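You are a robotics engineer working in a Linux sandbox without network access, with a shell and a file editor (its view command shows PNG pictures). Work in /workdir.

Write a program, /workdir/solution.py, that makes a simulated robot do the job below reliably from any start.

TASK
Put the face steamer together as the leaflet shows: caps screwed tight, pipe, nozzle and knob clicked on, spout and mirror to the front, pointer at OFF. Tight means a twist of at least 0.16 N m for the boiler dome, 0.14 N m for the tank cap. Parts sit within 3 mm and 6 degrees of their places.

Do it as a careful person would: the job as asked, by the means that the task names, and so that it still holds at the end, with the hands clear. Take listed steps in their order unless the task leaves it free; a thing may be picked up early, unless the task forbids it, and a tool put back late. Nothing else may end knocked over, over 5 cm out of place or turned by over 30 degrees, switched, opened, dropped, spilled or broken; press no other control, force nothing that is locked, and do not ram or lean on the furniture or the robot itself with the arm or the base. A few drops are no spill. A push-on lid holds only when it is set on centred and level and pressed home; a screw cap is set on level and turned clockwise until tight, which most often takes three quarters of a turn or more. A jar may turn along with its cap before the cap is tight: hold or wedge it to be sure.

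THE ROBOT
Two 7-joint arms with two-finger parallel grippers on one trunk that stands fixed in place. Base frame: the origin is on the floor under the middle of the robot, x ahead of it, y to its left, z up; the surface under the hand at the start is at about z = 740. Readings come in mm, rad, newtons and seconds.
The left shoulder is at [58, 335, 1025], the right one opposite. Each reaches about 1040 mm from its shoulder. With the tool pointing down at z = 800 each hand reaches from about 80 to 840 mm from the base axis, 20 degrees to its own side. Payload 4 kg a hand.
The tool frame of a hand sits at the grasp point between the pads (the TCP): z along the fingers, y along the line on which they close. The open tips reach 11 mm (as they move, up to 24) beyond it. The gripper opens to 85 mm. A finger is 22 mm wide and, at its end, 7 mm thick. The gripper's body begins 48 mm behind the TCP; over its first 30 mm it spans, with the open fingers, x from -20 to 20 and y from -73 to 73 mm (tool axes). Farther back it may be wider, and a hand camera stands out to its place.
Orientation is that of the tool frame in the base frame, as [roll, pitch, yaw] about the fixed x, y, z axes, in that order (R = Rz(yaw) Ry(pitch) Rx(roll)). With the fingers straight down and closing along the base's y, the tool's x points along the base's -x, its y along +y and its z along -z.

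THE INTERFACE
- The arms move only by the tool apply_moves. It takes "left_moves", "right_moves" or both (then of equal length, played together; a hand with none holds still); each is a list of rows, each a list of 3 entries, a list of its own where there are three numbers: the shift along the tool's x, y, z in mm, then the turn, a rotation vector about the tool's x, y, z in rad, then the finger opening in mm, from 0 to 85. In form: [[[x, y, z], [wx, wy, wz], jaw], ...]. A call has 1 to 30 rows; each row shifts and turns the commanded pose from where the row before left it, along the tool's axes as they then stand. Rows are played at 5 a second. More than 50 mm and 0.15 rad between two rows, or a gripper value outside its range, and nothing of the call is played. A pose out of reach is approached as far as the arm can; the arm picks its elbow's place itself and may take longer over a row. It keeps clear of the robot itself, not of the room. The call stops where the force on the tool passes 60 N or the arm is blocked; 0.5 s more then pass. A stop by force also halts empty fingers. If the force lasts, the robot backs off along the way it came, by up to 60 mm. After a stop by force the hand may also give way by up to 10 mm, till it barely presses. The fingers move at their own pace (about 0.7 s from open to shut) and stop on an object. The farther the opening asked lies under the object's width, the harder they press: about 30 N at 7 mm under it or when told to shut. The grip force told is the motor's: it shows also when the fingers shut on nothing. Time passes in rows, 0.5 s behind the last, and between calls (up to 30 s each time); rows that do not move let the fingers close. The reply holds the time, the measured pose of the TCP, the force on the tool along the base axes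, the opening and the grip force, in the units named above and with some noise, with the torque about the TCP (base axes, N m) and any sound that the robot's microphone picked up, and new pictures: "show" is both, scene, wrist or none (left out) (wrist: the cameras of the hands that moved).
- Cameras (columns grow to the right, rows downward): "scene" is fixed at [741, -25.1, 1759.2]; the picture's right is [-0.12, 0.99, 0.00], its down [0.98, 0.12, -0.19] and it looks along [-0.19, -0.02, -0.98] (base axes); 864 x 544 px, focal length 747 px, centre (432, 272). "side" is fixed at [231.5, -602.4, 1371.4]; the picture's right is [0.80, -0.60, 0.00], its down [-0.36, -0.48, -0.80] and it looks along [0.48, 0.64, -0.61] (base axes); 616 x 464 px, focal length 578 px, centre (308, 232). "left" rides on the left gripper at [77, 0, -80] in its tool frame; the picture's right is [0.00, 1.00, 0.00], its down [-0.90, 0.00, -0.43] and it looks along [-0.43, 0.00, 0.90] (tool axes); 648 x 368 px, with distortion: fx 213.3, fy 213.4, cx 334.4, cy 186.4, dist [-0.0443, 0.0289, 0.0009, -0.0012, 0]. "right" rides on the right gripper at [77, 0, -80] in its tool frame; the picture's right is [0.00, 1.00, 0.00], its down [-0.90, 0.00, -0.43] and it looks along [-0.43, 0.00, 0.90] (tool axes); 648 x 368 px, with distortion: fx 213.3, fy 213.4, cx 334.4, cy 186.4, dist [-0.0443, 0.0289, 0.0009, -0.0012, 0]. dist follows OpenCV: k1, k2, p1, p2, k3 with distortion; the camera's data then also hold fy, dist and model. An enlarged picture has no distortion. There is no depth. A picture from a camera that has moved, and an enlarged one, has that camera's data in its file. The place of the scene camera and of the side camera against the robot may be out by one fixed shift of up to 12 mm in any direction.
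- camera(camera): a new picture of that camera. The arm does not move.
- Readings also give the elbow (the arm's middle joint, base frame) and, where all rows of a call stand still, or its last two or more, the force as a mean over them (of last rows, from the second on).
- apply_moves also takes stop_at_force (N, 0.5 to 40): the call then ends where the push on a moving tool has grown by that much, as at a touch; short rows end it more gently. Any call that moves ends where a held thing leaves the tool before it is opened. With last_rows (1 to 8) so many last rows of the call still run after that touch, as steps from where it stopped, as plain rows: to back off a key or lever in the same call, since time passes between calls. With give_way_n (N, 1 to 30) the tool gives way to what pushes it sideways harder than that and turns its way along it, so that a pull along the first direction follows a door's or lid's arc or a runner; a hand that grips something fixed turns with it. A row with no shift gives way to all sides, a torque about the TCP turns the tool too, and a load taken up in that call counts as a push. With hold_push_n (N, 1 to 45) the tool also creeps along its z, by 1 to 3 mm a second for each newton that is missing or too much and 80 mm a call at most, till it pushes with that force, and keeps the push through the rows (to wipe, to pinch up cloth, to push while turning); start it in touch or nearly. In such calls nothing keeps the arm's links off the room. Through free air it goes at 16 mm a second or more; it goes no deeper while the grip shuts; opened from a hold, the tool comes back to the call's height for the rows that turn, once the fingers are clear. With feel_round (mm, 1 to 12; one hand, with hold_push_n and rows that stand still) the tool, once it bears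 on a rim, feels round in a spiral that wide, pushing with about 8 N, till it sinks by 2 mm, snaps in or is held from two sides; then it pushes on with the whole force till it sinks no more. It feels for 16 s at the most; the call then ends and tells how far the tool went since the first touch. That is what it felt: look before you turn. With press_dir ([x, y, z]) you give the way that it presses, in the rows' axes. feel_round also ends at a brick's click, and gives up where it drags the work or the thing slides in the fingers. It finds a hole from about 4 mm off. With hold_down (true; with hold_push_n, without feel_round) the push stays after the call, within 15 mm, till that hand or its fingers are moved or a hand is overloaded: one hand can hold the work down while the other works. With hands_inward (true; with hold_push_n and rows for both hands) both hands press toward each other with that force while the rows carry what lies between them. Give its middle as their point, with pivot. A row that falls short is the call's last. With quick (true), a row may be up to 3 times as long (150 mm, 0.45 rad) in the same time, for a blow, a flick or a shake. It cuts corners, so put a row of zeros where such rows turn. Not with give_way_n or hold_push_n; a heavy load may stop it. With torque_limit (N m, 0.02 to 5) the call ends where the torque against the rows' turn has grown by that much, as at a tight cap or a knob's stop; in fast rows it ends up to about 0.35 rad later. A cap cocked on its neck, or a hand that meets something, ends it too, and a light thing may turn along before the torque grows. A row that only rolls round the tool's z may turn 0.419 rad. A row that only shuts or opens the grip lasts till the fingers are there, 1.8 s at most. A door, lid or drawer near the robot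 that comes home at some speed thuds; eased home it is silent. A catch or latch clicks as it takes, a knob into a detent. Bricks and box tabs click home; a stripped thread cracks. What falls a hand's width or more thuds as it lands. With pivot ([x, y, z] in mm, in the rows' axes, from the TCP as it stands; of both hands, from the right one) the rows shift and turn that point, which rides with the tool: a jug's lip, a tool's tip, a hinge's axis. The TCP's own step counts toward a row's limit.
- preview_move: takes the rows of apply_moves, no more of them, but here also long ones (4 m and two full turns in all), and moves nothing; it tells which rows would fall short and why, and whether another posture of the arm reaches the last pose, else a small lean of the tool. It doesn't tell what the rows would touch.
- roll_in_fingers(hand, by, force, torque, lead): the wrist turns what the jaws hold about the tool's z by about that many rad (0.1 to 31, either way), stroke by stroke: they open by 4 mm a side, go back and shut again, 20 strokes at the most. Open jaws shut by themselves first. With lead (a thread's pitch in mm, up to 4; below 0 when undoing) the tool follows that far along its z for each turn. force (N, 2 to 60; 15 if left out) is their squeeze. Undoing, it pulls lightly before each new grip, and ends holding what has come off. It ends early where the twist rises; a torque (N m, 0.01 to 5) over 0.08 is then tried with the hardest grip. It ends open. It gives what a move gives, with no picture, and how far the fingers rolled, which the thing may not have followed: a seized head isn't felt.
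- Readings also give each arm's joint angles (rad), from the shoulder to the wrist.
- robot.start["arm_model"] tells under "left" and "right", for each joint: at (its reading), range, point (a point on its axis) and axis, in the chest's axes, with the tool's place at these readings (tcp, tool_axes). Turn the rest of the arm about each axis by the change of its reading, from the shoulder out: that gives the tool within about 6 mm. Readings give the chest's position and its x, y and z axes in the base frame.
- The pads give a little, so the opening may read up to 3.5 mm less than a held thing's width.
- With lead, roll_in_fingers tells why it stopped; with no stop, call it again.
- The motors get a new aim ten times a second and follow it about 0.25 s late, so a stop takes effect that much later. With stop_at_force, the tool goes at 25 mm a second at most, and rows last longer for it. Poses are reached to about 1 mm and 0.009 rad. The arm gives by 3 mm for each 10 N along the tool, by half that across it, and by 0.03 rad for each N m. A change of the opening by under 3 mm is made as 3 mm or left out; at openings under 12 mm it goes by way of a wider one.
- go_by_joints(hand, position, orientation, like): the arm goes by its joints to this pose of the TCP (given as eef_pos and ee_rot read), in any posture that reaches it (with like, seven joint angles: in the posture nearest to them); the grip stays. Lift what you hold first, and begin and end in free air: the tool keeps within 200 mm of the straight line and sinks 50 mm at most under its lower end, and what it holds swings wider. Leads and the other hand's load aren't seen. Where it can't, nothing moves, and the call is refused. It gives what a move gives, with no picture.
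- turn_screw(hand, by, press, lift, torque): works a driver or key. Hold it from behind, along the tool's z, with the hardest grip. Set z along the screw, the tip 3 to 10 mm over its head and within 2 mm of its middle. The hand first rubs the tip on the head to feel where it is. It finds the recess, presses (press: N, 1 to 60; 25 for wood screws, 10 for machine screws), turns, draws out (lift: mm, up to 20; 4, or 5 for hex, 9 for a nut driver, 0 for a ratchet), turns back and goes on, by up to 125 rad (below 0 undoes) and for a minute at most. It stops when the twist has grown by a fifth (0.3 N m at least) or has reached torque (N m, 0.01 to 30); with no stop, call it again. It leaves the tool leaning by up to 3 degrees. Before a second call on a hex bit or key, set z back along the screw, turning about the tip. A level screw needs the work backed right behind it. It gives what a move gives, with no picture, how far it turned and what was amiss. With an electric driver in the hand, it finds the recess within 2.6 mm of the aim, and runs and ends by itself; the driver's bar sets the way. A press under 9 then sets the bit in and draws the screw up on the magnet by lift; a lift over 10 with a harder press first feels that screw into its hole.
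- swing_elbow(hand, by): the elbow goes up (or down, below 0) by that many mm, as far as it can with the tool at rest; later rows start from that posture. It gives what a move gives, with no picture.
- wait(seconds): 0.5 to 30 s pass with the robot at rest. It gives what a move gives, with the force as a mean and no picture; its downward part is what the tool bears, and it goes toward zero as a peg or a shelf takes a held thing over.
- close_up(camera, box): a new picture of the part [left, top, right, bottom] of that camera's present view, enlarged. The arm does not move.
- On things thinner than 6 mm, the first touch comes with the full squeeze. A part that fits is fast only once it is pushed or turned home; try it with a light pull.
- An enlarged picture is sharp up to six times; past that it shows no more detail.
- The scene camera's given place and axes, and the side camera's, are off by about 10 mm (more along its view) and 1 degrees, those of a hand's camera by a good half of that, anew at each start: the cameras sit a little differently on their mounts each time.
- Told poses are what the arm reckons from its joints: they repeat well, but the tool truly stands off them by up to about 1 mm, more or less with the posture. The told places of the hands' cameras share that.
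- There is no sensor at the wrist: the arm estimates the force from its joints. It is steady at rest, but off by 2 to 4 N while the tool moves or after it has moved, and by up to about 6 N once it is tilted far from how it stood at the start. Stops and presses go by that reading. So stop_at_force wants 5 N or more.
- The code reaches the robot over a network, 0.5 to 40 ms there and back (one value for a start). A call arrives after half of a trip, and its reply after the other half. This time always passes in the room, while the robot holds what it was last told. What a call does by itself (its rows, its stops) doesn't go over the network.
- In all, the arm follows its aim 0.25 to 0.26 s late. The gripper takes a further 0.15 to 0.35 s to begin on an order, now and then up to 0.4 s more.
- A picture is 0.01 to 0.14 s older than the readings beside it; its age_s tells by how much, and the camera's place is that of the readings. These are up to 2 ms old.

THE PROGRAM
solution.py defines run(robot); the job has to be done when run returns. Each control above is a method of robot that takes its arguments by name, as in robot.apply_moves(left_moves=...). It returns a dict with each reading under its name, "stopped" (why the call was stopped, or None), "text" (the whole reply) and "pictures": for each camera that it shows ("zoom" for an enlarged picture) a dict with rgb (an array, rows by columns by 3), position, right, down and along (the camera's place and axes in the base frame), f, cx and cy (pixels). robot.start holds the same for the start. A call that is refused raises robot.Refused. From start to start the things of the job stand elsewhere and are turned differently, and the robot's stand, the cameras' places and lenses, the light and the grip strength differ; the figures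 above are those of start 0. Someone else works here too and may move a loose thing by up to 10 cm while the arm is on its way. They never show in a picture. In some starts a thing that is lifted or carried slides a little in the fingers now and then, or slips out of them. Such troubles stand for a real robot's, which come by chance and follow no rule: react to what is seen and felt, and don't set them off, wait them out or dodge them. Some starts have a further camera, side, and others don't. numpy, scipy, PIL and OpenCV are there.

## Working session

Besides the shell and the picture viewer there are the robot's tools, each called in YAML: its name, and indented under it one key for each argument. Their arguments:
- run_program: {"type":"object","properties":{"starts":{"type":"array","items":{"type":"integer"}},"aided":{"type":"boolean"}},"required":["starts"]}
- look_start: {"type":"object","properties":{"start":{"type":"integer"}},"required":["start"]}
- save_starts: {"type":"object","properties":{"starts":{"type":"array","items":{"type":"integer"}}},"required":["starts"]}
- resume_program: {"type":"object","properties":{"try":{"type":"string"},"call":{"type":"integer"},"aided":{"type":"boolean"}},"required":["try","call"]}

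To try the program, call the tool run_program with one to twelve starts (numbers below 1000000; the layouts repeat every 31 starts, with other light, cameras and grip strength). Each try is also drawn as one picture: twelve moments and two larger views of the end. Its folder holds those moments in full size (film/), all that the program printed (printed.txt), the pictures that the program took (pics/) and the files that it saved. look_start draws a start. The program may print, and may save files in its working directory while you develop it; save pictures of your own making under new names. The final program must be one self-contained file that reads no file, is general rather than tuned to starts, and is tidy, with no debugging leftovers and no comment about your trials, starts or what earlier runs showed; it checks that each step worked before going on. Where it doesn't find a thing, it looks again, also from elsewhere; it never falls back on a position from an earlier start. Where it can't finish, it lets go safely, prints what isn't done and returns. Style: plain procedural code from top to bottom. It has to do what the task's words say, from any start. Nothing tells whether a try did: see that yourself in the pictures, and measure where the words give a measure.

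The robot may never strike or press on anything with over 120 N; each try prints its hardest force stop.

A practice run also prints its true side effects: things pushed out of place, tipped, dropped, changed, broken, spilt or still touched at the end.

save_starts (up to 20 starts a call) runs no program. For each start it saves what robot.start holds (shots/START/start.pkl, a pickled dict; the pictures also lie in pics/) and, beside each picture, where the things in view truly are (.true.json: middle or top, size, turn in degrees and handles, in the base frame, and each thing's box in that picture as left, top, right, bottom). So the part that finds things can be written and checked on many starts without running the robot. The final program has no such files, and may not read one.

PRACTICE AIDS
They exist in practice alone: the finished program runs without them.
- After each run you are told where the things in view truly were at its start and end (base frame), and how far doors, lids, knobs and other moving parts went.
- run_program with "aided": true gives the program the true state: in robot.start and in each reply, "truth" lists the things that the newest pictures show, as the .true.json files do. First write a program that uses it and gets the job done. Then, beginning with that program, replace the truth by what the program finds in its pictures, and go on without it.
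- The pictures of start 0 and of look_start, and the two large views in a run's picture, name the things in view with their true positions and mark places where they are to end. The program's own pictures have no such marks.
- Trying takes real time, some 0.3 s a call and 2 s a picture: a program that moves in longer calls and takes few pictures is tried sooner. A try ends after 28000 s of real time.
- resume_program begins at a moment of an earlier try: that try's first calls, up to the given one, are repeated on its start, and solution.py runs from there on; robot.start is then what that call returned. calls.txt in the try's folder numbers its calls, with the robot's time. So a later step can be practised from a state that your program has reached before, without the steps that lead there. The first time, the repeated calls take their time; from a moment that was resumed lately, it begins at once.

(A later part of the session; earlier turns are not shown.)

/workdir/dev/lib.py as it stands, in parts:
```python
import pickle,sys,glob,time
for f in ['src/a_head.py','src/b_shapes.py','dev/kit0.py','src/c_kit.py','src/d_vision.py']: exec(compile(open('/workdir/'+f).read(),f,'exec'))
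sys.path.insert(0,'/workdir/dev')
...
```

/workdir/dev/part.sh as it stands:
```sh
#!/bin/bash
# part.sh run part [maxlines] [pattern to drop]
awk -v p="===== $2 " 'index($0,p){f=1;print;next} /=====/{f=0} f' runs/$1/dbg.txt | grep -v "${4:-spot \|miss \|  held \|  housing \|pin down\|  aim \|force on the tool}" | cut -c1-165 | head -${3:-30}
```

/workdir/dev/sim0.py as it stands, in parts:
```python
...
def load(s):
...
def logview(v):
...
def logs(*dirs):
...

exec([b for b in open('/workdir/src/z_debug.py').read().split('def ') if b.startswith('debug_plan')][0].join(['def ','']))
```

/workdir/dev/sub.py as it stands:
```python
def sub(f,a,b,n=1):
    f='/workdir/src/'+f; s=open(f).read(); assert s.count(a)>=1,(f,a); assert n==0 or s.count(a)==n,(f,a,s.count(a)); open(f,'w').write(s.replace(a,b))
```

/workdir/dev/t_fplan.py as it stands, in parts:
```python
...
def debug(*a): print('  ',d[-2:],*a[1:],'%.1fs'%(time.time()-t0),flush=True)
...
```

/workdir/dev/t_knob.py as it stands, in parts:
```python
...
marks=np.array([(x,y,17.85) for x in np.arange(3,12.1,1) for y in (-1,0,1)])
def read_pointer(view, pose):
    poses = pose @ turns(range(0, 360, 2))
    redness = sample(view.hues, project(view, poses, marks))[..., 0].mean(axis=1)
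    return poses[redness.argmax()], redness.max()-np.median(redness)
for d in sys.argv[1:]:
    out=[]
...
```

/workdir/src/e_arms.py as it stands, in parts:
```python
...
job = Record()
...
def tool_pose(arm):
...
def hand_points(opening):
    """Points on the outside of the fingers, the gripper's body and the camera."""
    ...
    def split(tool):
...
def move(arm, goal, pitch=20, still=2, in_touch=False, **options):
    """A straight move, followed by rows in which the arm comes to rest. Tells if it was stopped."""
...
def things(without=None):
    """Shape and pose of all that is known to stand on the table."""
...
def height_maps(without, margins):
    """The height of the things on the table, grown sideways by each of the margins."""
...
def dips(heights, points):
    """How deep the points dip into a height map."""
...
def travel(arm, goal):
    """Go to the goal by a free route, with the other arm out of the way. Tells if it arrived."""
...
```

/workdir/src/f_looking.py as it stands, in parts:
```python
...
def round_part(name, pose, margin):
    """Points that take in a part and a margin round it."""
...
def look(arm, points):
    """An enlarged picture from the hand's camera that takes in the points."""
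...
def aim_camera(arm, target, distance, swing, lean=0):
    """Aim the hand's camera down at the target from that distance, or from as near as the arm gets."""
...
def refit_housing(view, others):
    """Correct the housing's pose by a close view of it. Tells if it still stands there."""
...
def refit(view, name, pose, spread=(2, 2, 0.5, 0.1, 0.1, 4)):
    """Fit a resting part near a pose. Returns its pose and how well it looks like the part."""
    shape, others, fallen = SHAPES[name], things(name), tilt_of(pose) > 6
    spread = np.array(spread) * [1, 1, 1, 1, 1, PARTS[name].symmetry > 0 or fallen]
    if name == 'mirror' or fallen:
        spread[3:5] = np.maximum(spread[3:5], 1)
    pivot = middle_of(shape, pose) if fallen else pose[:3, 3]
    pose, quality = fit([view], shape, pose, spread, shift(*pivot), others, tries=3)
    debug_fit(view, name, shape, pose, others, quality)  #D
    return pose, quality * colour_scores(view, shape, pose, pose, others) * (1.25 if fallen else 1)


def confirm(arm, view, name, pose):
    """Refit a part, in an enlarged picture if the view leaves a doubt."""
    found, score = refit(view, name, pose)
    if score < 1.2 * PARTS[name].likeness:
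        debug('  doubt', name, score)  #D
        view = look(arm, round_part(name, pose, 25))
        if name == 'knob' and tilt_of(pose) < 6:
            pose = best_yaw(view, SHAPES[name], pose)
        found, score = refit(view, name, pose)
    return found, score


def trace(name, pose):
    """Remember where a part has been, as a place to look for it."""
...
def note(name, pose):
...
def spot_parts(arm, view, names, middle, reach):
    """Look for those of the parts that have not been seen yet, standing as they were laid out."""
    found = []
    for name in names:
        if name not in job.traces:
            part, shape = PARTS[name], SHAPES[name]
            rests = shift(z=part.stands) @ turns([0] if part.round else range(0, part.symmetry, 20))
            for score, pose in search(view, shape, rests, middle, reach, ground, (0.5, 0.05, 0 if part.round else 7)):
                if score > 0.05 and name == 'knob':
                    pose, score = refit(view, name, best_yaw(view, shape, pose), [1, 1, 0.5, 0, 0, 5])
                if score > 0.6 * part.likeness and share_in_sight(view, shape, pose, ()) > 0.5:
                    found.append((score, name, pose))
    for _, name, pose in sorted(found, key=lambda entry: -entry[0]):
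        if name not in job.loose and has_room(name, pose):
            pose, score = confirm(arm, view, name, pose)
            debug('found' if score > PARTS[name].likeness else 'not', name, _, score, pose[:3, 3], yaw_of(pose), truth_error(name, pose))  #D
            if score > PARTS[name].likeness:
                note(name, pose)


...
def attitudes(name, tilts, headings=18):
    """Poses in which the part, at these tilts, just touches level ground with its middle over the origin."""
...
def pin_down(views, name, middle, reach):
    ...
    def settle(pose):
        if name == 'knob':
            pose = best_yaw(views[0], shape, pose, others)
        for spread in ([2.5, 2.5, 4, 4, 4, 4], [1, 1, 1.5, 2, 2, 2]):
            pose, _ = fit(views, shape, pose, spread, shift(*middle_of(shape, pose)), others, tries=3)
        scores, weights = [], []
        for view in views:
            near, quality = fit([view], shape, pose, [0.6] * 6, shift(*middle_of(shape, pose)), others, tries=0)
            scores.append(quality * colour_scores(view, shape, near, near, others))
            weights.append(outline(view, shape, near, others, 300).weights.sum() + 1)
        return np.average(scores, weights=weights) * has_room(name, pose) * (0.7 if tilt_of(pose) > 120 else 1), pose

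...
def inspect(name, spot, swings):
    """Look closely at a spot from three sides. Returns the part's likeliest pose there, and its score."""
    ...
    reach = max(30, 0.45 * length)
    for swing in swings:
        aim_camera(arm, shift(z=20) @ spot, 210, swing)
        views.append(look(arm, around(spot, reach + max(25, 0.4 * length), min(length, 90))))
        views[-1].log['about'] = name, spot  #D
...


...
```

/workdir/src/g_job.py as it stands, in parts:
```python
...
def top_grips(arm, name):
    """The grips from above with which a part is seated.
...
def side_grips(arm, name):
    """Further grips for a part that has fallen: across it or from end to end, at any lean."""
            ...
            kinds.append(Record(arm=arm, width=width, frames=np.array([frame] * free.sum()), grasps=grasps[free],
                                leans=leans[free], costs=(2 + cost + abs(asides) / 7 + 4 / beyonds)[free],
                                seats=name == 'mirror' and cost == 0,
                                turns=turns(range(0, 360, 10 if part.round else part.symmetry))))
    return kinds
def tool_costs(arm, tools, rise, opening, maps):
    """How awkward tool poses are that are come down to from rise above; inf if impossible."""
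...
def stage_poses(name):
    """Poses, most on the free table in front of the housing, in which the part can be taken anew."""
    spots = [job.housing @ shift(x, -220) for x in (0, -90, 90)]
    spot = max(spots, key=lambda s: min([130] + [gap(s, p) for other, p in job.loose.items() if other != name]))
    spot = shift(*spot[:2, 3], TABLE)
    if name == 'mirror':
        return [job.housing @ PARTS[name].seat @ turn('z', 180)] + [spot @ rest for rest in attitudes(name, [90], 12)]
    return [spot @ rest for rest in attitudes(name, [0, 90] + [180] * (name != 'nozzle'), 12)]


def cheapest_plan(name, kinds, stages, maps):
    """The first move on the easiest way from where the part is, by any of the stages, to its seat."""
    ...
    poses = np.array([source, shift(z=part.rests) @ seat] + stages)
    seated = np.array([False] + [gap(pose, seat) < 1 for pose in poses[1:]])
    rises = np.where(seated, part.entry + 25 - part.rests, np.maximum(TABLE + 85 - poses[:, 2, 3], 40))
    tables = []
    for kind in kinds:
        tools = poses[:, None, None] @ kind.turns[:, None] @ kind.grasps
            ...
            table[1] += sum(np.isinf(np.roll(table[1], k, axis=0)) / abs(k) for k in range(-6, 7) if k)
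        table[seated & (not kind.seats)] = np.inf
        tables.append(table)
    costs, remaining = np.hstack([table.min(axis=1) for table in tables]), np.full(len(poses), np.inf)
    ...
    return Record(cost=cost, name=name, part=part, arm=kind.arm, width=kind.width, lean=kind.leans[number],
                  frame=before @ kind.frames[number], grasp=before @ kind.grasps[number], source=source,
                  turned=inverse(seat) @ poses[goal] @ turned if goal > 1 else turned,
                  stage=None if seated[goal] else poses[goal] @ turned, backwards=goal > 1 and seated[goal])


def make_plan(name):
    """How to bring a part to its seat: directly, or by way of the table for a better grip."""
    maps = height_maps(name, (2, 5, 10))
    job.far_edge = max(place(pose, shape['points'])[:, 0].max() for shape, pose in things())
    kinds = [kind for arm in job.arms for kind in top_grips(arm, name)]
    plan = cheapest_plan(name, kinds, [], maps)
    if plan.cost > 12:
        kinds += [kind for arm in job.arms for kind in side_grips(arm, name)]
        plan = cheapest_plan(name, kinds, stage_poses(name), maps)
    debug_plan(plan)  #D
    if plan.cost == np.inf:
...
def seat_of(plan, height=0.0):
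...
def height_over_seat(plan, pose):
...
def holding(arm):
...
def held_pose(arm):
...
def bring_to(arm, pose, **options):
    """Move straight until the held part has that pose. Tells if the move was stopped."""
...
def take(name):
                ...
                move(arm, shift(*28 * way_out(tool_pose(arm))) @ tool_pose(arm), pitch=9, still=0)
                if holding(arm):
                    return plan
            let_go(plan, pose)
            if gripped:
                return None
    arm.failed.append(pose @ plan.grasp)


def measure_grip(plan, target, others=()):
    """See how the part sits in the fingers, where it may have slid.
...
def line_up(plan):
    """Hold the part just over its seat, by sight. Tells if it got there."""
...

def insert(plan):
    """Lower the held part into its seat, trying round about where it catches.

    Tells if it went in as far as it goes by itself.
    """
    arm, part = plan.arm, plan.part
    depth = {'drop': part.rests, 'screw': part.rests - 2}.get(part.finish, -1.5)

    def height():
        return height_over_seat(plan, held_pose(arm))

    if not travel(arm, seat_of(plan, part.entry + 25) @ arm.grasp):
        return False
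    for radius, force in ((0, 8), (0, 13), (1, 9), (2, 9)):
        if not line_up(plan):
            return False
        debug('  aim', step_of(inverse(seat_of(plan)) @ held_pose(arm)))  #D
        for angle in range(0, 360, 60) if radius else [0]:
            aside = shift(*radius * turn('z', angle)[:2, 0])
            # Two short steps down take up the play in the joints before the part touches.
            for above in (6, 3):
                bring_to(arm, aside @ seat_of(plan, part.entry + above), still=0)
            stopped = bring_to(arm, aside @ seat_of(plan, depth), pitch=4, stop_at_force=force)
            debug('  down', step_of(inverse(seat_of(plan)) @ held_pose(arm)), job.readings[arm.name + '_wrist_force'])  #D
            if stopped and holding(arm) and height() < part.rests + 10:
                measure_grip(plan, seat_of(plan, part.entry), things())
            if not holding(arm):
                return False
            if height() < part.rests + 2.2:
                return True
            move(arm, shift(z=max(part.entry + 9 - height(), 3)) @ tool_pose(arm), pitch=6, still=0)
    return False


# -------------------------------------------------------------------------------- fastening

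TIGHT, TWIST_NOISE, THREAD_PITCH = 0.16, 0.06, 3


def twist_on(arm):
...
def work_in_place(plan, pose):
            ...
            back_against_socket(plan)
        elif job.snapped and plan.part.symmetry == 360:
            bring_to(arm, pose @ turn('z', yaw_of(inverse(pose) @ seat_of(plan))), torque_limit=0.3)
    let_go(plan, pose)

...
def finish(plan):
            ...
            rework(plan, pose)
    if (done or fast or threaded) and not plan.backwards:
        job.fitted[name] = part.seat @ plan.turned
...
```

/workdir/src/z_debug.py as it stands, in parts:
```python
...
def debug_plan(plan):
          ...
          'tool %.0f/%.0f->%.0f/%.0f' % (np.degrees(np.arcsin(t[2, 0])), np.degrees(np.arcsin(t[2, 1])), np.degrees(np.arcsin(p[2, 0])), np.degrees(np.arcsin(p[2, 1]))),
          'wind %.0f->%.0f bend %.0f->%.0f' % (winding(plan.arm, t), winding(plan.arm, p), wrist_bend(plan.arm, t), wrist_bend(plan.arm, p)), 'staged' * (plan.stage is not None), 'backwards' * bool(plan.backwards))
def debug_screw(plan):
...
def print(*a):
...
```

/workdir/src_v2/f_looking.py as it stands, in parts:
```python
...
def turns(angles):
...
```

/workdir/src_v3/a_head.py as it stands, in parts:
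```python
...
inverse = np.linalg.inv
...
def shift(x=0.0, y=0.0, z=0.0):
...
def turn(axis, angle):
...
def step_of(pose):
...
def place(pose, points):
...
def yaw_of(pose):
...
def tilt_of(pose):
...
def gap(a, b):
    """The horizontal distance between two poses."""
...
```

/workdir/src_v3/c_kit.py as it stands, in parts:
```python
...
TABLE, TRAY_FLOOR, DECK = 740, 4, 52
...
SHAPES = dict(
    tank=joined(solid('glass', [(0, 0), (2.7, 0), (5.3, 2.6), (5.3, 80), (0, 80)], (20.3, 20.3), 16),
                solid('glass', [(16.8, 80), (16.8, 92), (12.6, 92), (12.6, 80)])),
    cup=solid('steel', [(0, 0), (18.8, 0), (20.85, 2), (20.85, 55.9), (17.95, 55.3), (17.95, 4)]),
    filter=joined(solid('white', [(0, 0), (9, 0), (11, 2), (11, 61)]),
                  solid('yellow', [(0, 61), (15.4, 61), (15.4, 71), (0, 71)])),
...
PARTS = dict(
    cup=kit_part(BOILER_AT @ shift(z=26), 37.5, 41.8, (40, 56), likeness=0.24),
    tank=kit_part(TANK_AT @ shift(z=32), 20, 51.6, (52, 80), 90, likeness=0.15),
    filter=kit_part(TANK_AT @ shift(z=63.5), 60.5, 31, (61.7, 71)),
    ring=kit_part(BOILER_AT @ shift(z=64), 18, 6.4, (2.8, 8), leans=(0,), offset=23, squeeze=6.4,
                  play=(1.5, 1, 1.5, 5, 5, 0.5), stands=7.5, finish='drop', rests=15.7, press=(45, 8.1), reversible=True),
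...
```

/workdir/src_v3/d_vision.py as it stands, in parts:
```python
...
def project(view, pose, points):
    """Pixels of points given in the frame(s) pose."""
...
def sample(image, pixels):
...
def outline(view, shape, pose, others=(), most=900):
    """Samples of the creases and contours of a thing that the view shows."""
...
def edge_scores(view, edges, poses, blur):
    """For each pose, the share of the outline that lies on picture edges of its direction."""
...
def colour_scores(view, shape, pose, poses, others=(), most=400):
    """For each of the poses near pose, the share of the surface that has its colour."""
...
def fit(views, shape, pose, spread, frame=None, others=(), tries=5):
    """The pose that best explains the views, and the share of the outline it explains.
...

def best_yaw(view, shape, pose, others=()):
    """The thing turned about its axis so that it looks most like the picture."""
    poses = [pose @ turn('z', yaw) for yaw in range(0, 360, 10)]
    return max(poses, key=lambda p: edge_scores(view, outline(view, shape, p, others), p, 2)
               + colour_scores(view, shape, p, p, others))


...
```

```bash
cd /workdir && rm -rf src_v4 && cp -r src src_v4 && python3 - <<'E'
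exec(open('dev/sub.py').read())
s=open('src/g_job.py').read()
a=s.index('def insert(plan):'); b=s.index('# -------------------------------------------------------------------------------- fastening')
new='''def insert(plan):
    """Lower the held part into its seat, feeling round for it if it catches more than once.

    Tells if it went in as far as it goes by itself.
    """
    arm, part = plan.arm, plan.part
    depth = {'drop': part.rests, 'screw': part.rests - 2}.get(part.finish, -1.5)

    def short():
        return height_over_seat(plan, held_pose(arm)) - part.rests

    if not travel(arm, seat_of(plan, part.entry + 25) @ arm.grasp):
        return False
    for attempt, force in enumerate((8, 8, 13, 8, 13, 8)):
        if not line_up(plan):
            return False
        debug('  aim', step_of(inverse(seat_of(plan)) @ held_pose(arm)))  #D
        # Two short steps down take up the play in the joints before the part touches.
        for above in (6, 3):
            bring_to(arm, seat_of(plan, part.entry + above), still=0)
        stopped = bring_to(arm, seat_of(plan, depth), pitch=4, stop_at_force=force)
        debug('  down', step_of(inverse(seat_of(plan)) @ held_pose(arm)), job.readings[arm.name + '_wrist_force'])  #D
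        felt = attempt > 0 and holding(arm) and short() > 2.2
        if felt:
            move(arm, tool_pose(arm), hold_push_n=force, feel_round=2.5, press_dir=(-tool_pose(arm)[2, :3]).tolist())
            debug('  felt', step_of(inverse(seat_of(plan)) @ held_pose(arm)), job.readings[arm.name + '_wrist_force'])  #D
        if stopped and holding(arm) and short() < 10:
            view = measure_grip(plan, seat_of(plan, part.entry), things())
            if view and felt:
                refit_housing(view, [(SHAPES[plan.name], held_pose(arm))])
        if not holding(arm):
            return False
        if short() < 2.2:
            return True
        move(arm, shift(z=max(part.entry + 9 - part.rests - short(), 3)) @ tool_pose(arm), pitch=6, still=0)
    return False


'''
open('src/g_job.py','w').write(s[:a]+new+s[b:])
sub('g_job.py', """        elif job.snapped and plan.part.symmetry == 360:
            bring_to(arm, pose @ turn('z', yaw_of(inverse(pose) @ seat_of(plan))), torque_limit=0.3)
""", """        elif job.snapped:
            bring_to(arm, seat_of(plan), torque_limit=0.3)
        elif plan.part.finish == 'snap':
            bring_to(arm, seat_of(plan, -2), pitch=3)
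            debug('  pushed', step_of(inverse(seat_of(plan)) @ held_pose(arm)), job.readings[arm.name + '_wrist_force'])  #D
""")
sub('g_job.py', "elif job.snapped:\n            bring_to", "elif plan.part.finish == 'snap' and job.snapped:\n            bring_to")
sub('d_vision.py', '''def best_yaw(view, shape, pose, others=()):
    """The thing turned about its axis so that it looks most like the picture."""
    poses = [pose @ turn('z', yaw) for yaw in range(0, 360, 10)]
    return max(poses, key=lambda p: edge_scores(view, outline(view, shape, p, others), p, 2)
               + colour_scores(view, shape, p, p, others))
''', '''def read_pointer(view, pose):
    """The teal knob turned about its axis to where the view shows its white pointer."""
    poses, stripe = pose @ turns(range(0, 360, 2)), np.array([*product(range(3, 13), (-1, 0, 1), [17.85])])
    return poses[sample(view.hues, project(view, poses, stripe))[..., 0].mean(axis=1).argmax()]
''')
sub('f_looking.py', """    pose, quality = fit([view], shape, pose, spread, shift(*pivot), others, tries=3)
""", """    pose, quality = fit([view], shape, pose, spread, shift(*pivot), others, tries=3)
    if name == 'knob' and not fallen:
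        pose, quality = fit([view], shape, read_pointer(view, pose), spread / 2, others=others, tries=0)
""")
sub('f_looking.py', """        view = look(arm, round_part(name, pose, 25))
        if name == 'knob' and tilt_of(pose) < 6:
            pose = best_yaw(view, SHAPES[name], pose)
        found, score = refit(view, name, pose)
""", """        found, score = refit(look(arm, round_part(name, pose, 25)), name, pose)
""")
sub('f_looking.py', "refit(view, name, best_yaw(view, shape, pose), [1, 1, 0.5, 0, 0, 5])", "refit(view, name, pose)")
sub('f_looking.py', """        if name == 'knob':
            pose = best_yaw(views[0], shape, pose, others)
        for spread in ([2.5, 2.5, 4, 4, 4, 4], [1, 1, 1.5, 2, 2, 2]):
""", """        for spread in ([2.5, 2.5, 4, 4, 4, 4], [1, 1, 1.5, 2, 2, 2]):
            if name == 'knob':
                pose = read_pointer(max(views, key=lambda view: (inverse(pose) @ view.pose)[2, 3]), pose)
""")
E
grep -n best_yaw src/*; cat dev/t_fplan.py; dev/part.sh 019_start106 knob 30
```

```text
exec(open('/workdir/dev/sim0.py').read())
F=sorted([e for k in (0,1) for e in pickle.load(open('dev/fallen%d.pkl'%k,'rb'))],key=lambda e:e[:2])
def debug(*a): print('  ',d[-2:],*a[1:],'%.1fs'%(time.time()-t0),flush=True)
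import os
part=int(os.environ.get('PART',0)); parts=int(os.environ.get('PARTS',1))
for name,d,p,housing,loose,trays in F[part::parts]:
    if sys.argv[1:] and name not in sys.argv[1:]: continue
    load(0); order=list(PARTS); before=order[:order.index(name)]
    vars(job).update(housing=housing,trays=trays,loose={n:q for n,q in loose.items() if n not in before},fitted={n:PARTS[n].seat for n in before})
    job.loose[name]=p
    for k in range(4):
        t0=time.time()
        try: plan=make_plan(name)
        except Unfinished as e: break
        if plan.backwards: job.loose[name]=seat_of(plan)
        elif plan.stage is None: break
        else: job.loose[name]=plan.stage
[364 700] ===== knob real 1202 cpu 90
[364 700] plan knob right cost 3.5 w 28.0 lean 15 tilt 0->0 tool -15/-0->-15/0 wind 13->98 bend 39->75  
[368 709]   hover 0.51 [ 0.26  0.23 -0.05 -0.   -0.    2.52] true-est [-0.8 -0.4 -0.1] tilt 0/0 yaw 0
[371 713]   grip 27.60 33.10 [ 0.52 -0.02 -0.14 -0.02 -0.01  0.09]
[373 717]    ! heard: thud
[373 717]    ! DROPPED knob [662.12 -51.35 908.96]
[382 737] inspect knob [ 712. -108.  740.] score 0.27 [ 712.92 -104.49  757.07] true-est [-0.  -0.4  1.1] tilt 180/179 yaw -45
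[382 737] plan knob left cost inf w 28.0 lean 0 tilt 179->0 tool 1/0->0/0 wind 204->38 bend 128->35 staged 
[382 737] FAILED no hand can bring the knob to its place
```

```bash
cd /workdir && export OMP_NUM_THREADS=1 && cat > dev/t_inf.py <<'E'
exec(open('/workdir/dev/sim0.py').read())
load(0)
v=[v for v in logs('runs/019_start106') if v.get('about') and v['about'][0]=='knob'][-1]
logview(v); pose=[f for f in v['fits'] if f[0]=='knob'][-1][1]; job.loose['knob']=pose
print(step_of(job.housing),[step_of(t) for t in job.trays], pose[:3,3], (inverse(job.housing)@pose)[:3,3], [(inverse(t)@pose)[:3,3] for t in job.trays])
maps=height_maps('knob',(2,5,10)); job.far_edge = max(place(p, shape['points'])[:, 0].max() for shape, p in things())
for arm in job.arms:
  for kind in side_grips(arm,'knob'):
    tools=pose@kind.turns[:,None]@kind.grasps
    c=tool_costs(arm,tools,85,kind.width+8,maps)
    c0=tool_costs(arm,tools,85,kind.width+8,{m:0*h for m,h in maps.items()})
    print(arm.name,kind.width,c.min(),c0.min(),(c0<np.inf).sum())
    if c0.min()<np.inf:
        T=tools[c0<np.inf]; hand=hand_points(kind.width+8); d=dips(maps[2],place(T,hand))+2*(hand[:,2]<-40); k=d.max(1).argmin(); print('   least dip',d[k].max(),hand[d[k].argmax()],T[k][:3,2])
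E
python3 dev/t_inf.py; python3 dev/view.py runs/019_start106 /tmp/k.png 3 640 378 380 382 -p
```

```text
[639.51   7.76 739.82  -0.    -0.   -99.64] [array([ 628.44, -248.99,  739.59,    0.  ,    0.  ,   86.5 ]), array([618.98, 256.72, 739.56,  -0.  ,  -0.  ,  91.42])] [ 712.92 -104.49  757.07] [98.38 91.17 17.24] [array([149.39, -75.51,  17.48]), array([-363.43,  -84.97,   17.48])]
left 17.350000000000005 inf inf 0
left 17.350000000000005 inf inf 0
left 28.000000000000004 inf 0.02230276903790333 775
   least dip 43.69669404122044 [ 34.42  28.99 -80.  ] [ 0.27 -0.04 -0.96]
left 28.000000000000004 inf 0.022790000594280165 775
   least dip 45.414027541431096 [ 34.42  28.99 -80.  ] [ 0.27 -0.04 -0.96]
right 17.350000000000005 inf inf 0
right 17.350000000000005 inf inf 0
right 28.000000000000004 inf 0.0032972594074391014 1413
   least dip 2.541693154121731 [ -9.   -25.    23.63] [-0.08  0.4  -0.91]
right 28.000000000000004 inf 0.0033842338056514825 1416
   least dip 4.259026654332388 [ -9.   -25.    23.63] [-0.08  0.4  -0.91]
```

View /tmp/k.png

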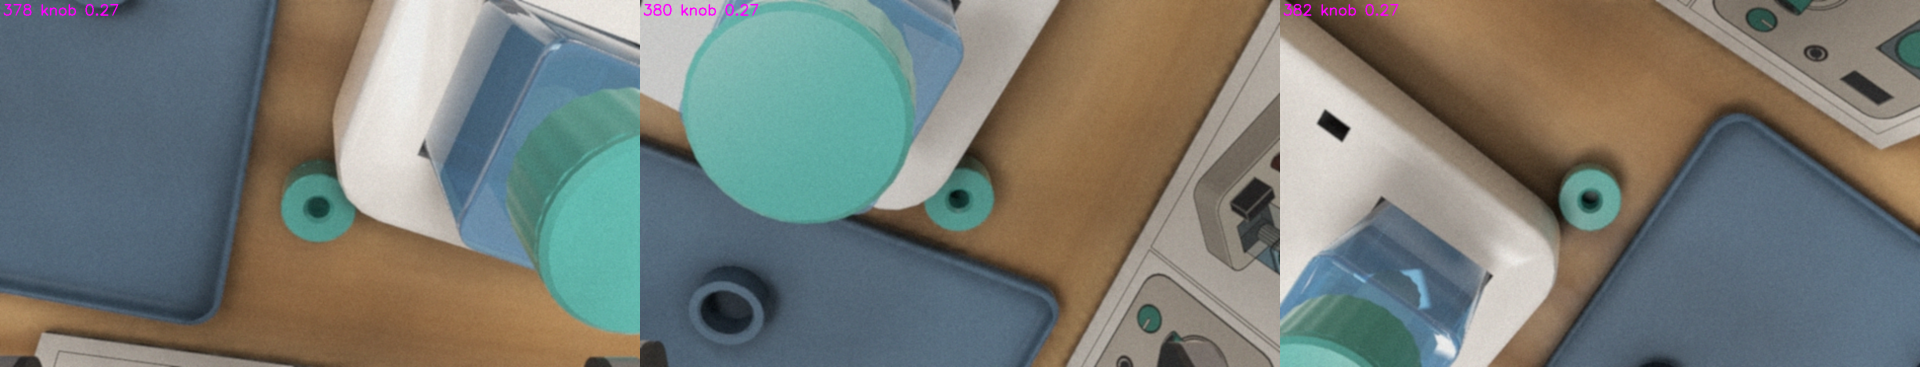

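```bash
cd /workdir && export OMP_NUM_THREADS=1 && python3 - <<'E'
import pickle
L=pickle.load(open('runs/020_start143/log.pkl','rb'))
print([(v['call'],v['hand'][0]) for v in L['views'] if any(f[0]=='mirror' for f in v['fits'])])
E
cat dev/t_mir.py; python3 dev/view.py runs/020_start143 /tmp/k.png 2 900 29 30 373 375 -p
```

```text
[(30, 'r'), (373, 'r'), (375, 'r'), (381, 'r'), (383, 'r'), (394, 'r')]
exec(open('/workdir/dev/sim0.py').read())
F=sorted([e for k in (0,1) for e in pickle.load(open('dev/fallen%d.pkl'%k,'rb'))],key=lambda e:e[:2])
for name,d,p,housing,loose,trays in F:
    if name!='mirror': continue
    load(0); order=list(PARTS); before=order[:order.index(name)]
    vars(job).update(housing=housing,trays=trays,loose={},fitted={n:PARTS[n].seat for n in before})
    job.loose[name]=p; maps=height_maps(name,(2,5,10)); job.far_edge = max(place(pose, shape['points'])[:, 0].max() for shape, pose in things())
    part=PARTS[name]; seat=job.housing@part.seat
    poses=np.array([p,seat]+stage_poses(name))
    print(d[-2:],'pose',p[:3,3],'axis',p[:3,2],'normal',p[:3,1],'low %.1f'%place(p,SHAPES[name]['points'])[:,2].min(), 'housing',step_of(housing)[[0,1,5]])
    for arm in job.arms:
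        kinds=top_grips(arm,name)+side_grips(arm,name)
        C=[];S=[]
        for k in kinds:
            t=tool_costs(arm,poses[:,None,None]@k.turns[:,None]@k.grasps,np.full(len(poses),45.)[:,None,None],k.width+8,maps).min(axis=1)
            C.append(t);S.append(np.full(t.shape[1],k.seats))
        C=np.isfinite(np.hstack(C));S=np.hstack(S); up=poses[:,2,1]<-.9; dn=poses[:,2,1]>.9; up[:3]=dn[:3]=False
        print('  ',arm.name,'source',C[0].sum(),'seat',(C[1]&S).sum(),'back',(C[2]&S).sum(),'seat&back',(C[1]&C[2]&S).sum(),'up&seat',(C[up].any(0)&C[1]&S).sum(),'dn&back',(C[dn].any(0)&C[2]&S).sum(),'src&up',(C[0]&C[up].any(0)).sum(),'src&dn',(C[0]&C[dn].any(0)).sum())
```

View /tmp/k.png

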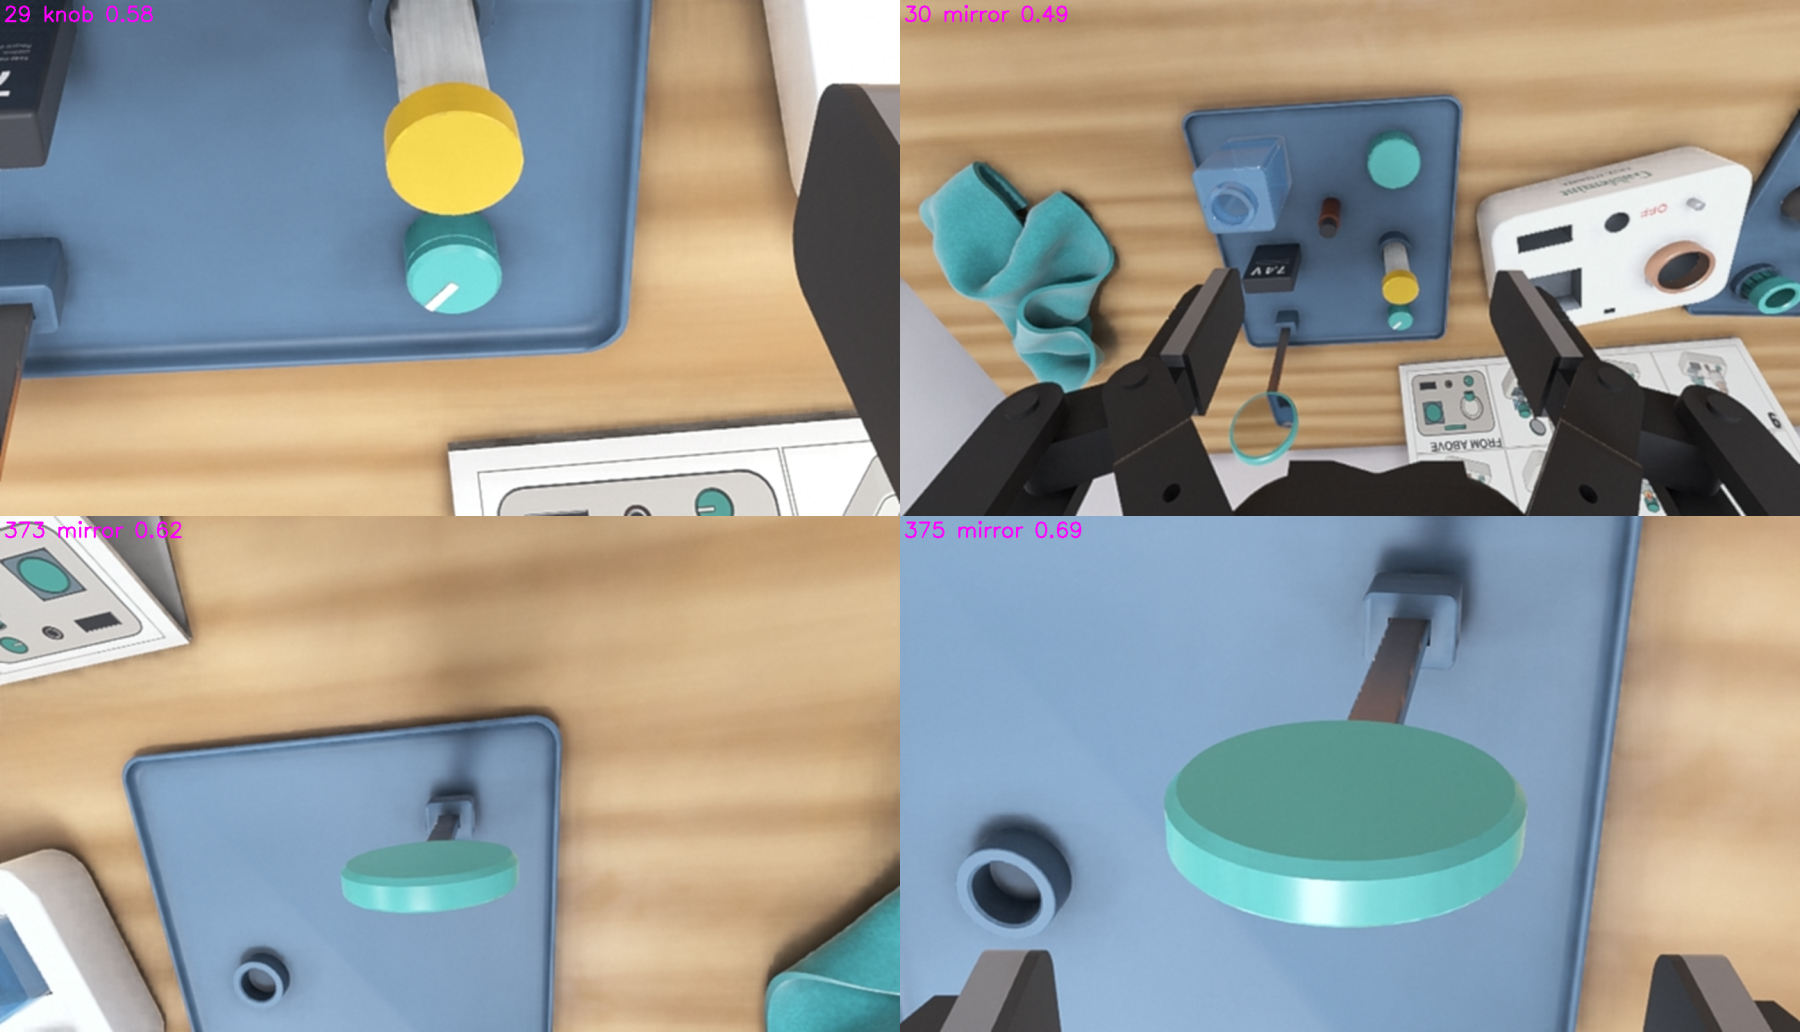

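```bash
cd /workdir && export OMP_NUM_THREADS=1 && ls shots | sort -n | tr '\n' ' ' && cat > dev/t_mir2.py <<'E'
exec(open('/workdir/dev/sim0.py').read())
_sp=stage_poses
MODE=sys.argv[1]
def stage_poses(name):
    p=_sp(name)
    return [job.slot, job.slot@turn('z',180)]+(p if MODE=='both' else p[1:])
def debug(*a): out.append(' '.join(map(str,[a[2],a[3][5:9],'l%d'%a[5],a[7],a[8].split(' bend')[0],*a[9:]])))
rng=np.random.default_rng(0)
for s in map(int,sys.argv[2:]):
    load(s); job.slot=job.loose['mirror']; job.fitted={n:PARTS[n].seat for n in PARTS if n!='mirror'}
    rests=attitudes('mirror',[90],12)
    for face in (1,-1):
        R=[r for r in rests if r[2,1]*face<-.9]; r=R[rng.integers(len(R))]
        job.loose={'mirror':shift(job.slot[0,3]-100,job.slot[1,3]+60,744)@r}; out=[]; t0=time.time()
        for k in range(5):
            try: plan=make_plan('mirror')
            except Unfinished as e: break
            if plan.backwards: job.loose['mirror']=seat_of(plan)
            elif plan.stage is None: break
            else: job.loose['mirror']=plan.stage; out[-1]+='(slot)'*int(gap(plan.stage,job.slot)<1)
        print(s,'up' if face>0 else 'down',' | '.join(out),'%.0fs'%(time.time()-t0),flush=True)
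E
(python3 dev/t_mir2.py both 0 1 3 4 8 > /tmp/a.txt &  python3 dev/t_mir2.py both 11 15 16 18 19 > /tmp/b.txt; wait); cat /tmp/a.txt /tmp/b.txt
```

```text
0 1 2 3 4 5 6 7 8 9 10 11 12 13 14 15 16 17 18 19 0 up right 16.5 l35 tool 55/-0->-29/-32 wind 15->71 staged (slot) | right 9.7  l-8 tool 8/-18->8/-18 wind 167->200   3s
0 down right 27.2 l25 tool 65/-0->-21/-32 wind -1->49 staged (slot) | right 9.9  l0 tool 0/18->0/18 wind 195->20   3s
1 up left 16.1 l55 tool 35/-0->-55/0 wind 86->89 staged (slot) | right 11.0 l-8 tool 8/-18->8/-18 wind 172->222   3s
1 down right 32.6 l95 tool -5/-0->-5/-0 wind 38->45 staged  | left 22.8 l45 tool 45/-0->-44/-10 wind 27->81 staged (slot) | right 11.0 l5 tool -4/-32->-4/-32 wind 28->204   9s
3 up right 33.1 l85 tool 5/-0->5/-0 wind 20->97 staged  | right 23.1 l45 tool 45/-0->-37/-32 wind 31->92 staged (slot) | right 10.4 l-15 tool 14/-18->14/-18 wind 167->183   7s
3 down left inf  l0 tool -90/0->-90/0 wind 115->115 staged  3s
4 up right 14.4 l25 tool 65/-0->-24/18 wind 40->-1   3s
4 down left inf  l0 tool -90/0->-90/0 wind 114->114 staged  3s
8 up right 32.9 l95 tool -5/-0->-5/-0 wind 20->120 staged  | right 22.5 l25 tool 65/-0->-23/-20 wind 22->26 staged (slot) | right 10.6 l-15 tool 14/-18->14/-18 wind 162->211   6s
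8 down left inf  l0 tool -90/0->-90/0 wind 146->146 staged  3s
11 up right 22.3 l35 tool 55/-0->-33/-20 wind 15->60 staged (slot) | right 10.8 l-15 tool 14/-18->14/-18 wind 170->200   3s
11 down left inf  l0 tool nan/0->nan/0 wind 187->187 staged  3s
15 up right 27.1 l-65 tool -25/0->65/0 wind 117->3 staged (slot) | right 10.1 l-15 tool 14/-18->14/-18 wind 159->195   3s
15 down left inf  l0 tool -90/0->-90/0 wind 247->247 staged  3s
16 up left inf  l0 tool 90/-0->90/-0 wind 68->68 staged  3s
16 down left inf  l0 tool -90/0->-90/0 wind 115->115 staged  3s
18 up right 19.8 l55 tool 35/-0->-44/-32 wind 36->135 staged (slot) | right 8.4  l0 tool -0/-10->-0/-10 wind 166->206   3s
18 down right 19.8 l55 tool 35/-0->-44/-32 wind 36->135 staged (slot) | right 4.8  l0 tool 0/10->0/10 wind 180->26   3s
19 up right 20.3 l65 tool 25/-0->-55/25 wind 40->212 staged (slot) | right 8.3  l0 tool -0/-10->-0/-10 wind 170->187   3s
19 down right 25.2 l-55 tool -35/0->44/-32 wind 162->54 staged (slot) | right 7.9  l0 tool 0/0->0/0 wind 177->13   3s<string>:4: RuntimeWarning: invalid value encountered in arcsin
```

```bash
cd /workdir && export OMP_NUM_THREADS=1 && python3 - <<'E'
exec(open('dev/sub.py').read())
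sub('g_job.py', '''    """Poses, most on the free table in front of the housing, in which the part can be taken anew."""
''', '''    """Poses on the free table in front of the housing in which the part can be taken anew."""
''')
sub('g_job.py', """    spot = shift(*spot[:2, 3], TABLE)
    if name == 'mirror':
        return [job.housing @ PARTS[name].seat @ turn('z', 180)] + [spot @ rest for rest in attitudes(name, [90], 12)]
    return [spot @ rest for rest in attitudes(name, [0, 90] + [180] * (name != 'nozzle'), 12)]
""", """    tilts = (0, 90) if name in ('nozzle', 'mirror') else (0, 90, 180)
    return [shift(*spot[:2, 3], TABLE) @ rest for rest in attitudes(name, tilts, 12)]
""")
sub('g_job.py', """    seated = np.array([False] + [gap(pose, seat) < 1 for pose in poses[1:]])
    rises = np.where(seated, part.entry + 25 - part.rests, np.maximum(TABLE + 85 - poses[:, 2, 3], 40))
    tables = []
""", """    rises, tables = np.maximum(TABLE + 85 - poses[:, 2, 3], 40), []
    rises[1] = part.entry + 25 - part.rests
""")
sub('g_job.py', """        table[seated & (not kind.seats)] = np.inf
""", """        if not kind.seats:
            table[1] = np.inf
""")
sub('g_job.py', """source=source,
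                  turned=inverse(seat) @ poses[goal] @ turned if goal > 1 else turned,
                  stage=None if seated[goal] else poses[goal] @ turned, backwards=goal > 1 and seated[goal])
""", """source=source,
                  turned=turned, stage=poses[goal] @ turned if goal > 1 else None)
""")
sub('g_job.py', "seats=name == 'mirror' and cost == 0,\n                                turns=", "seats=False,\n                                turns=")
sub('g_job.py', "    if (done or fast or threaded) and not plan.backwards:", "    if done or fast or threaded:")
sub('g_job.py', """    maps = height_maps(name, (2, 5, 10))
    job.far_edge = max(place(pose, shape['points'])[:, 0].max() for shape, pose in things())
    kinds = [kind for arm in job.arms for kind in top_grips(arm, name)]
    plan = cheapest_plan(name, kinds, [], maps)
    if plan.cost > 12:
        kinds += [kind for arm in job.arms for kind in side_grips(arm, name)]
        plan = cheapest_plan(name, kinds, stage_poses(name), maps)
""", """    job.far_edge = max(place(pose, shape['points'])[:, 0].max() for shape, pose in things())
    kinds = [kind for arm in job.arms for kind in top_grips(arm, name)]
    plan = cheapest_plan(name, kinds, [], height_maps(name, (2, 5, 10)))
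    if plan.cost > 12:
        kinds += [kind for arm in job.arms for kind in side_grips(arm, name)]
        plan = cheapest_plan(name, kinds, stage_poses(name), height_maps(name, (2, 5, 10)))
    if plan.cost == np.inf:
        plan = cheapest_plan(name, kinds, stage_poses(name), height_maps(name, (0, 2, 5)))
""")
sub('g_job.py', """    if holding(arm):
        measure_grip(plan, target)
        bring_to(arm, shift(z=20) @ target)
    if holding(arm):
        bring_to(arm, shift(z=-2) @ target, pitch=3, stop_at_force=6)
        debug('  set down', step_of(inverse(target) @ held_pose(arm)))  #D
        trace(name, target)
""", """    for height in (25, 12):
        if holding(arm):
            measure_grip(plan, target)
            bring_to(arm, shift(z=height) @ target)
    if holding(arm):
        bring_to(arm, shift(z=-2) @ target, pitch=3, stop_at_force=6)
        debug('  set down', step_of(inverse(target) @ held_pose(arm)))  #D
        note(name, target)
""")
sub('f_looking.py', """aim_camera(arm, shift(z=20) @ spot, 210, swing)""", """aim_camera(arm, shift(z=20) @ spot, max(210, 2 * length), swing)""")
sub('f_looking.py', """max(25, 0.4 * length), min(length, 90))""", """max(25, 0.4 * length), length)""")
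sub('z_debug.py', ", 'backwards' * bool(plan.backwards))", ")")
E
sed -i 's/        if plan.backwards: job.loose\[name\]=seat_of(plan)/        if 0: pass/' dev/t_fplan.py
cat > dev/t_mir2.py <<'E'
exec(open('/workdir/dev/sim0.py').read())
def debug(*a): out.append(' '.join(map(str,[a[2],a[3][5:],'l%d'%a[5],a[6],a[7],a[8].split(' bend')[0]])))
rng=np.random.default_rng(0)
for s in map(int,sys.argv[1:]):
    load(s); slot=job.loose['mirror']; job.fitted={n:PARTS[n].seat for n in PARTS if n!='mirror'}
    rests=attitudes('mirror',[90],12)
    for face in (1,-1):
        R=[r for r in rests if r[2,1]*face<-.9]; r=R[rng.integers(len(R))]
        job.loose={'mirror':shift(slot[0,3]-100,slot[1,3]+60,744)@r}; out=[]; t0=time.time()
        for k in range(5):
            try: plan=make_plan('mirror')
            except Unfinished as e: break
            if plan.stage is None: break
            else: job.loose['mirror']=plan.stage
        print(s,'up' if face>0 else 'down',' | '.join(out),'%.0fs'%(time.time()-t0),flush=True)
E
(python3 dev/t_mir2.py 0 1 3 4 8 > /tmp/a.txt &  python3 dev/t_mir2.py 11 15 16 18 19 > /tmp/b.txt; wait); cat /tmp/a.txt /tmp/b.txt; cat >> dev/t_inf.py <<'E'
debug=print; make_plan('knob')
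E
python3 dev/t_inf.py | tail -1
```

```text
0 up right 18.6 w 58.1 l45 tilt 90->0 tool 45/-0->-42/-20 wind 15->111 | right 5.0 w 58.0 l8 tilt 0->0 tool -8/10->-8/10 wind 86->27 5s
0 down right 17.0 w 58.0 l-55 tilt 90->0 tool -35/0->55/0 wind 130->40 | right 5.6 w 58.0 l8 tilt 0->0 tool -8/10->-8/10 wind 112->27 5s
1 up left 18.3 w 58.1 l55 tilt 90->0 tool 35/-0->-54/10 wind 83->140 | left 5.1 w 58.0 l8 tilt 0->0 tool -8/18->-8/18 wind 88->19 5s
1 down right 26.1 w 9.5 l-65 tilt 90->0 tool -25/0->65/0 wind 192->43 | right 5.4 w 58.0 l8 tilt 0->0 tool -8/18->-8/18 wind 125->42 5s
3 up right 32.0 w 58.1 l-95 tilt 90->90 tool 5/0->5/0 wind 148->60 | right 21.1 w 58.0 l-55 tilt 90->0 tool -35/0->55/0 wind 140->36 | right 8.4 w 58.0 l-15 tilt 0->0 tool 14/-18->14/-18 wind 90->183 9s
3 down right 20.7 w 58.1 l45 tilt 90->0 tool 45/-0->-44/-10 wind 48->124 | right 8.4 w 58.0 l-15 tilt 0->0 tool 14/-18->14/-18 wind 77->183 5s
4 up right 19.2 w 58.0 l45 tilt 90->0 tool 45/-0->-45/0 wind 51->142 | right 6.9 w 58.0 l8 tilt 0->0 tool -8/10->-8/10 wind 102->10 5s
4 down right 19.2 w 58.0 l35 tilt 90->0 tool 55/-0->-35/0 wind 49->133 | right 7.0 w 58.0 l-8 tilt 0->0 tool 8/-18->8/-18 wind 80->184 5s
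8 up right 27.6 w 58.1 l85 tilt 90->90 tool 5/-0->5/-0 wind 66->17 | left 18.3 w 58.1 l35 tilt 90->0 tool 55/-0->-33/18 wind 30->102 | right 5.9 w 58.0 l8 tilt 0->0 tool -8/18->-8/18 wind 16->29 9s
8 down left 19.7 w 58.0 l-55 tilt 90->0 tool -35/0->55/0 wind 78->36 | left 8.5 w 58.0 l15 tilt 0->0 tool -14/18->-14/18 wind 96->28 5s
11 up right 18.6 w 58.1 l45 tilt 90->0 tool 45/-0->-44/-10 wind 18->120 | right 6.4 w 58.0 l15 tilt 0->0 tool -14/18->-14/18 wind 128->20 5s
11 down right 17.6 w 58.0 l-55 tilt 90->0 tool -35/0->55/0 wind 125->45 | right 6.4 w 58.0 l15 tilt 0->0 tool -14/18->-14/18 wind 128->20 5s
15 up right 21.6 w 9.5 l-55 tilt 90->0 tool -35/0->55/0 wind 123->37 | right 8.3 w 58.0 l-8 tilt 0->0 tool 8/-18->8/-18 wind 81->195 5s
15 down right 30.8 w 58.1 l-105 tilt 90->90 tool 15/0->15/0 wind 137->49 | right 19.3 w 58.0 l-55 tilt 90->0 tool -35/0->55/0 wind 139->37 | right 6.6 w 58.0 l8 tilt 0->0 tool -8/18->-8/18 wind 137->15 10s
16 up right 27.7 w 58.1 l95 tilt 90->90 tool -5/-0->-5/-0 wind 19->89 | right 17.8 w 58.0 l45 tilt 90->0 tool 45/-0->-45/0 wind 30->140 | right 5.1 w 58.0 l8 tilt 0->0 tool -8/10->-8/10 wind 104->16 9s
16 down right 18.8 w 58.1 l55 tilt 90->0 tool 35/-0->-54/-10 wind 49->202 | right 5.1 w 58.0 l8 tilt 0->0 tool -8/10->-8/10 wind 104->16 5s
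18 up right 15.5 w 58.1 l45 tilt 90->0 tool 45/-0->-44/-10 wind 42->129 | right 2.5 w 58.0 l0 tilt 0->0 tool 0/10->0/10 wind 96->26 4s
18 down right 16.2 w 58.1 l45 tilt 90->0 tool 45/-0->-44/-10 wind 42->204 | right 1.7 w 58.0 l0 tilt 0->0 tool 0/10->0/10 wind 68->26 4s
19 up right 21.7 w 58.1 l65 tilt 90->0 tool 25/-0->-60/18 wind 35->174 | right 5.7 w 58.0 l0 tilt 0->0 tool 0/0->0/0 wind 105->13 5s
19 down left 17.7 w 58.1 l-55 tilt 90->0 tool -35/0->54/-10 wind 73->34 | left 6.9 w 58.0 l-8 tilt 0->0 tool 8/-20->8/-20 wind 53->31 4s
plan knob left cost inf w 28.0 lean 0 tilt 179->0 tool 1/0->0/0 wind 203->39 bend 128->35 stagedTraceback (most recent call last):
  File "/workdir/dev/t_inf.py", line 15, in <module>
    debug=print; make_plan('knob')
                 ~~~~~~~~~^^^^^^^^
  File "/workdir/src/g_job.py", line 132, in make_plan
    raise Unfinished(f'no hand can bring the {name} to its place')
Unfinished: no hand can bring the knob to its place
```

```bash
cd /workdir && export OMP_NUM_THREADS=1 && python3 - <<'E'
exec(open('dev/sub.py').read())
sub('g_job.py', """    kinds = [kind for arm in job.arms for kind in top_grips(arm, name)]
    plan = cheapest_plan(name, kinds, [], height_maps(name, (2, 5, 10)))
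    if plan.cost > 12:
        kinds += [kind for arm in job.arms for kind in side_grips(arm, name)]
        plan = cheapest_plan(name, kinds, stage_poses(name), height_maps(name, (2, 5, 10)))
    if plan.cost == np.inf:
        plan = cheapest_plan(name, kinds, stage_poses(name), height_maps(name, (0, 2, 5)))
""", """    kinds, maps = [kind for arm in job.arms for kind in top_grips(arm, name)], height_maps(name, (2, 5, 10))
    plan = cheapest_plan(name, kinds, [], maps)
    if plan.cost > 12:
        kinds += [kind for arm in job.arms for kind in side_grips(arm, name)]
        plan = cheapest_plan(name, kinds, stage_poses(name), maps)
    if plan.cost == np.inf:
        # In a tight corner the fingers may brush what stands next to the part.
        maps = {margin: np.maximum(heights - 6, TABLE) for margin, heights in height_maps(name, (0, 2, 5)).items()}
        plan = cheapest_plan(name, kinds, stage_poses(name), maps)
""")
sub('g_job.py', "costs=(2 + cost + abs(asides) / 7 + 4 / beyonds)[free],\n                                seats=False,\n                                turns=", "costs=(2 + cost + abs(asides) / 7 + 4 / beyonds)[free], seats=False,\n                                turns=")
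E
python3 dev/t_inf.py 2>&1| tail -3
```

```text
  File "/workdir/src/g_job.py", line 133, in make_plan
    raise Unfinished(f'no hand can bring the {name} to its place')
Unfinished: no hand can bring the knob to its place
```

```bash
cd /workdir && export OMP_NUM_THREADS=1 && cat >> dev/t_inf.py <<'E'
E
python3 - <<'E'
exec(open('/workdir/dev/sim0.py').read())
load(0)
v=[v for v in logs('runs/019_start106') if v.get('about') and v['about'][0]=='knob'][-1]
logview(v); pose=[f for f in v['fits'] if f[0]=='knob'][-1][1]; job.loose['knob']=pose
name='knob'
job.far_edge = max(place(p, shape['points'])[:, 0].max() for shape, p in things()); print(job.far_edge)
maps = {margin: np.maximum(heights - 6, TABLE) for margin, heights in height_maps(name, (0, 2, 5)).items()}
S=np.array(stage_poses(name)); print([round(tilt_of(s)) for s in S], S[0][:3,3])
arm=job.arms[1]
for kind in side_grips(arm,'knob'):
    tools=pose@kind.turns[:,None]@kind.grasps
    c=tool_costs(arm,tools,85,kind.width+8,maps).min(axis=0)
    s=tool_costs(arm,S[:,None,None]@kind.turns[:,None]@kind.grasps,85,kind.width+8,maps).min(axis=1)
    ok=c<np.inf
    print(kind.width,kind.frames[0][2,3],c.min(),kind.leans[ok], 'stages', [round(tilt_of(x)) for x,r in zip(S,s) if (r[ok]<np.inf).any()])
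    print('   stage pairs', sorted({(round(tilt_of(S[i])),round(tilt_of(S[j]))) for i in range(len(S)) for j in range(len(S)) if ((s[i]+s[j])<np.inf).any()}))
E
```

```text
779.8066095904486
[0, 90, 90, 90, 90, 90, 90, 90, 90, 90, 90, 90, 90, 180] [422.61  44.58 739.5 ]
17.350000000000005 9.174999999999999 inf [] stages []
   stage pairs [(90, 90)]
17.350000000000005 9.174999999999999 inf [] stages []
   stage pairs [(90, 90)]
28.000000000000004 8.0325 1.9256452457079445 [-175  155] stages [180]
   stage pairs [(0, 0), (0, 90), (90, 0), (90, 90), (90, 180), (180, 90), (180, 180)]
28.000000000000004 9.75 inf [] stages []
   stage pairs [(0, 0), (0, 90), (90, 0), (90, 90), (90, 180), (180, 90), (180, 180)]
```

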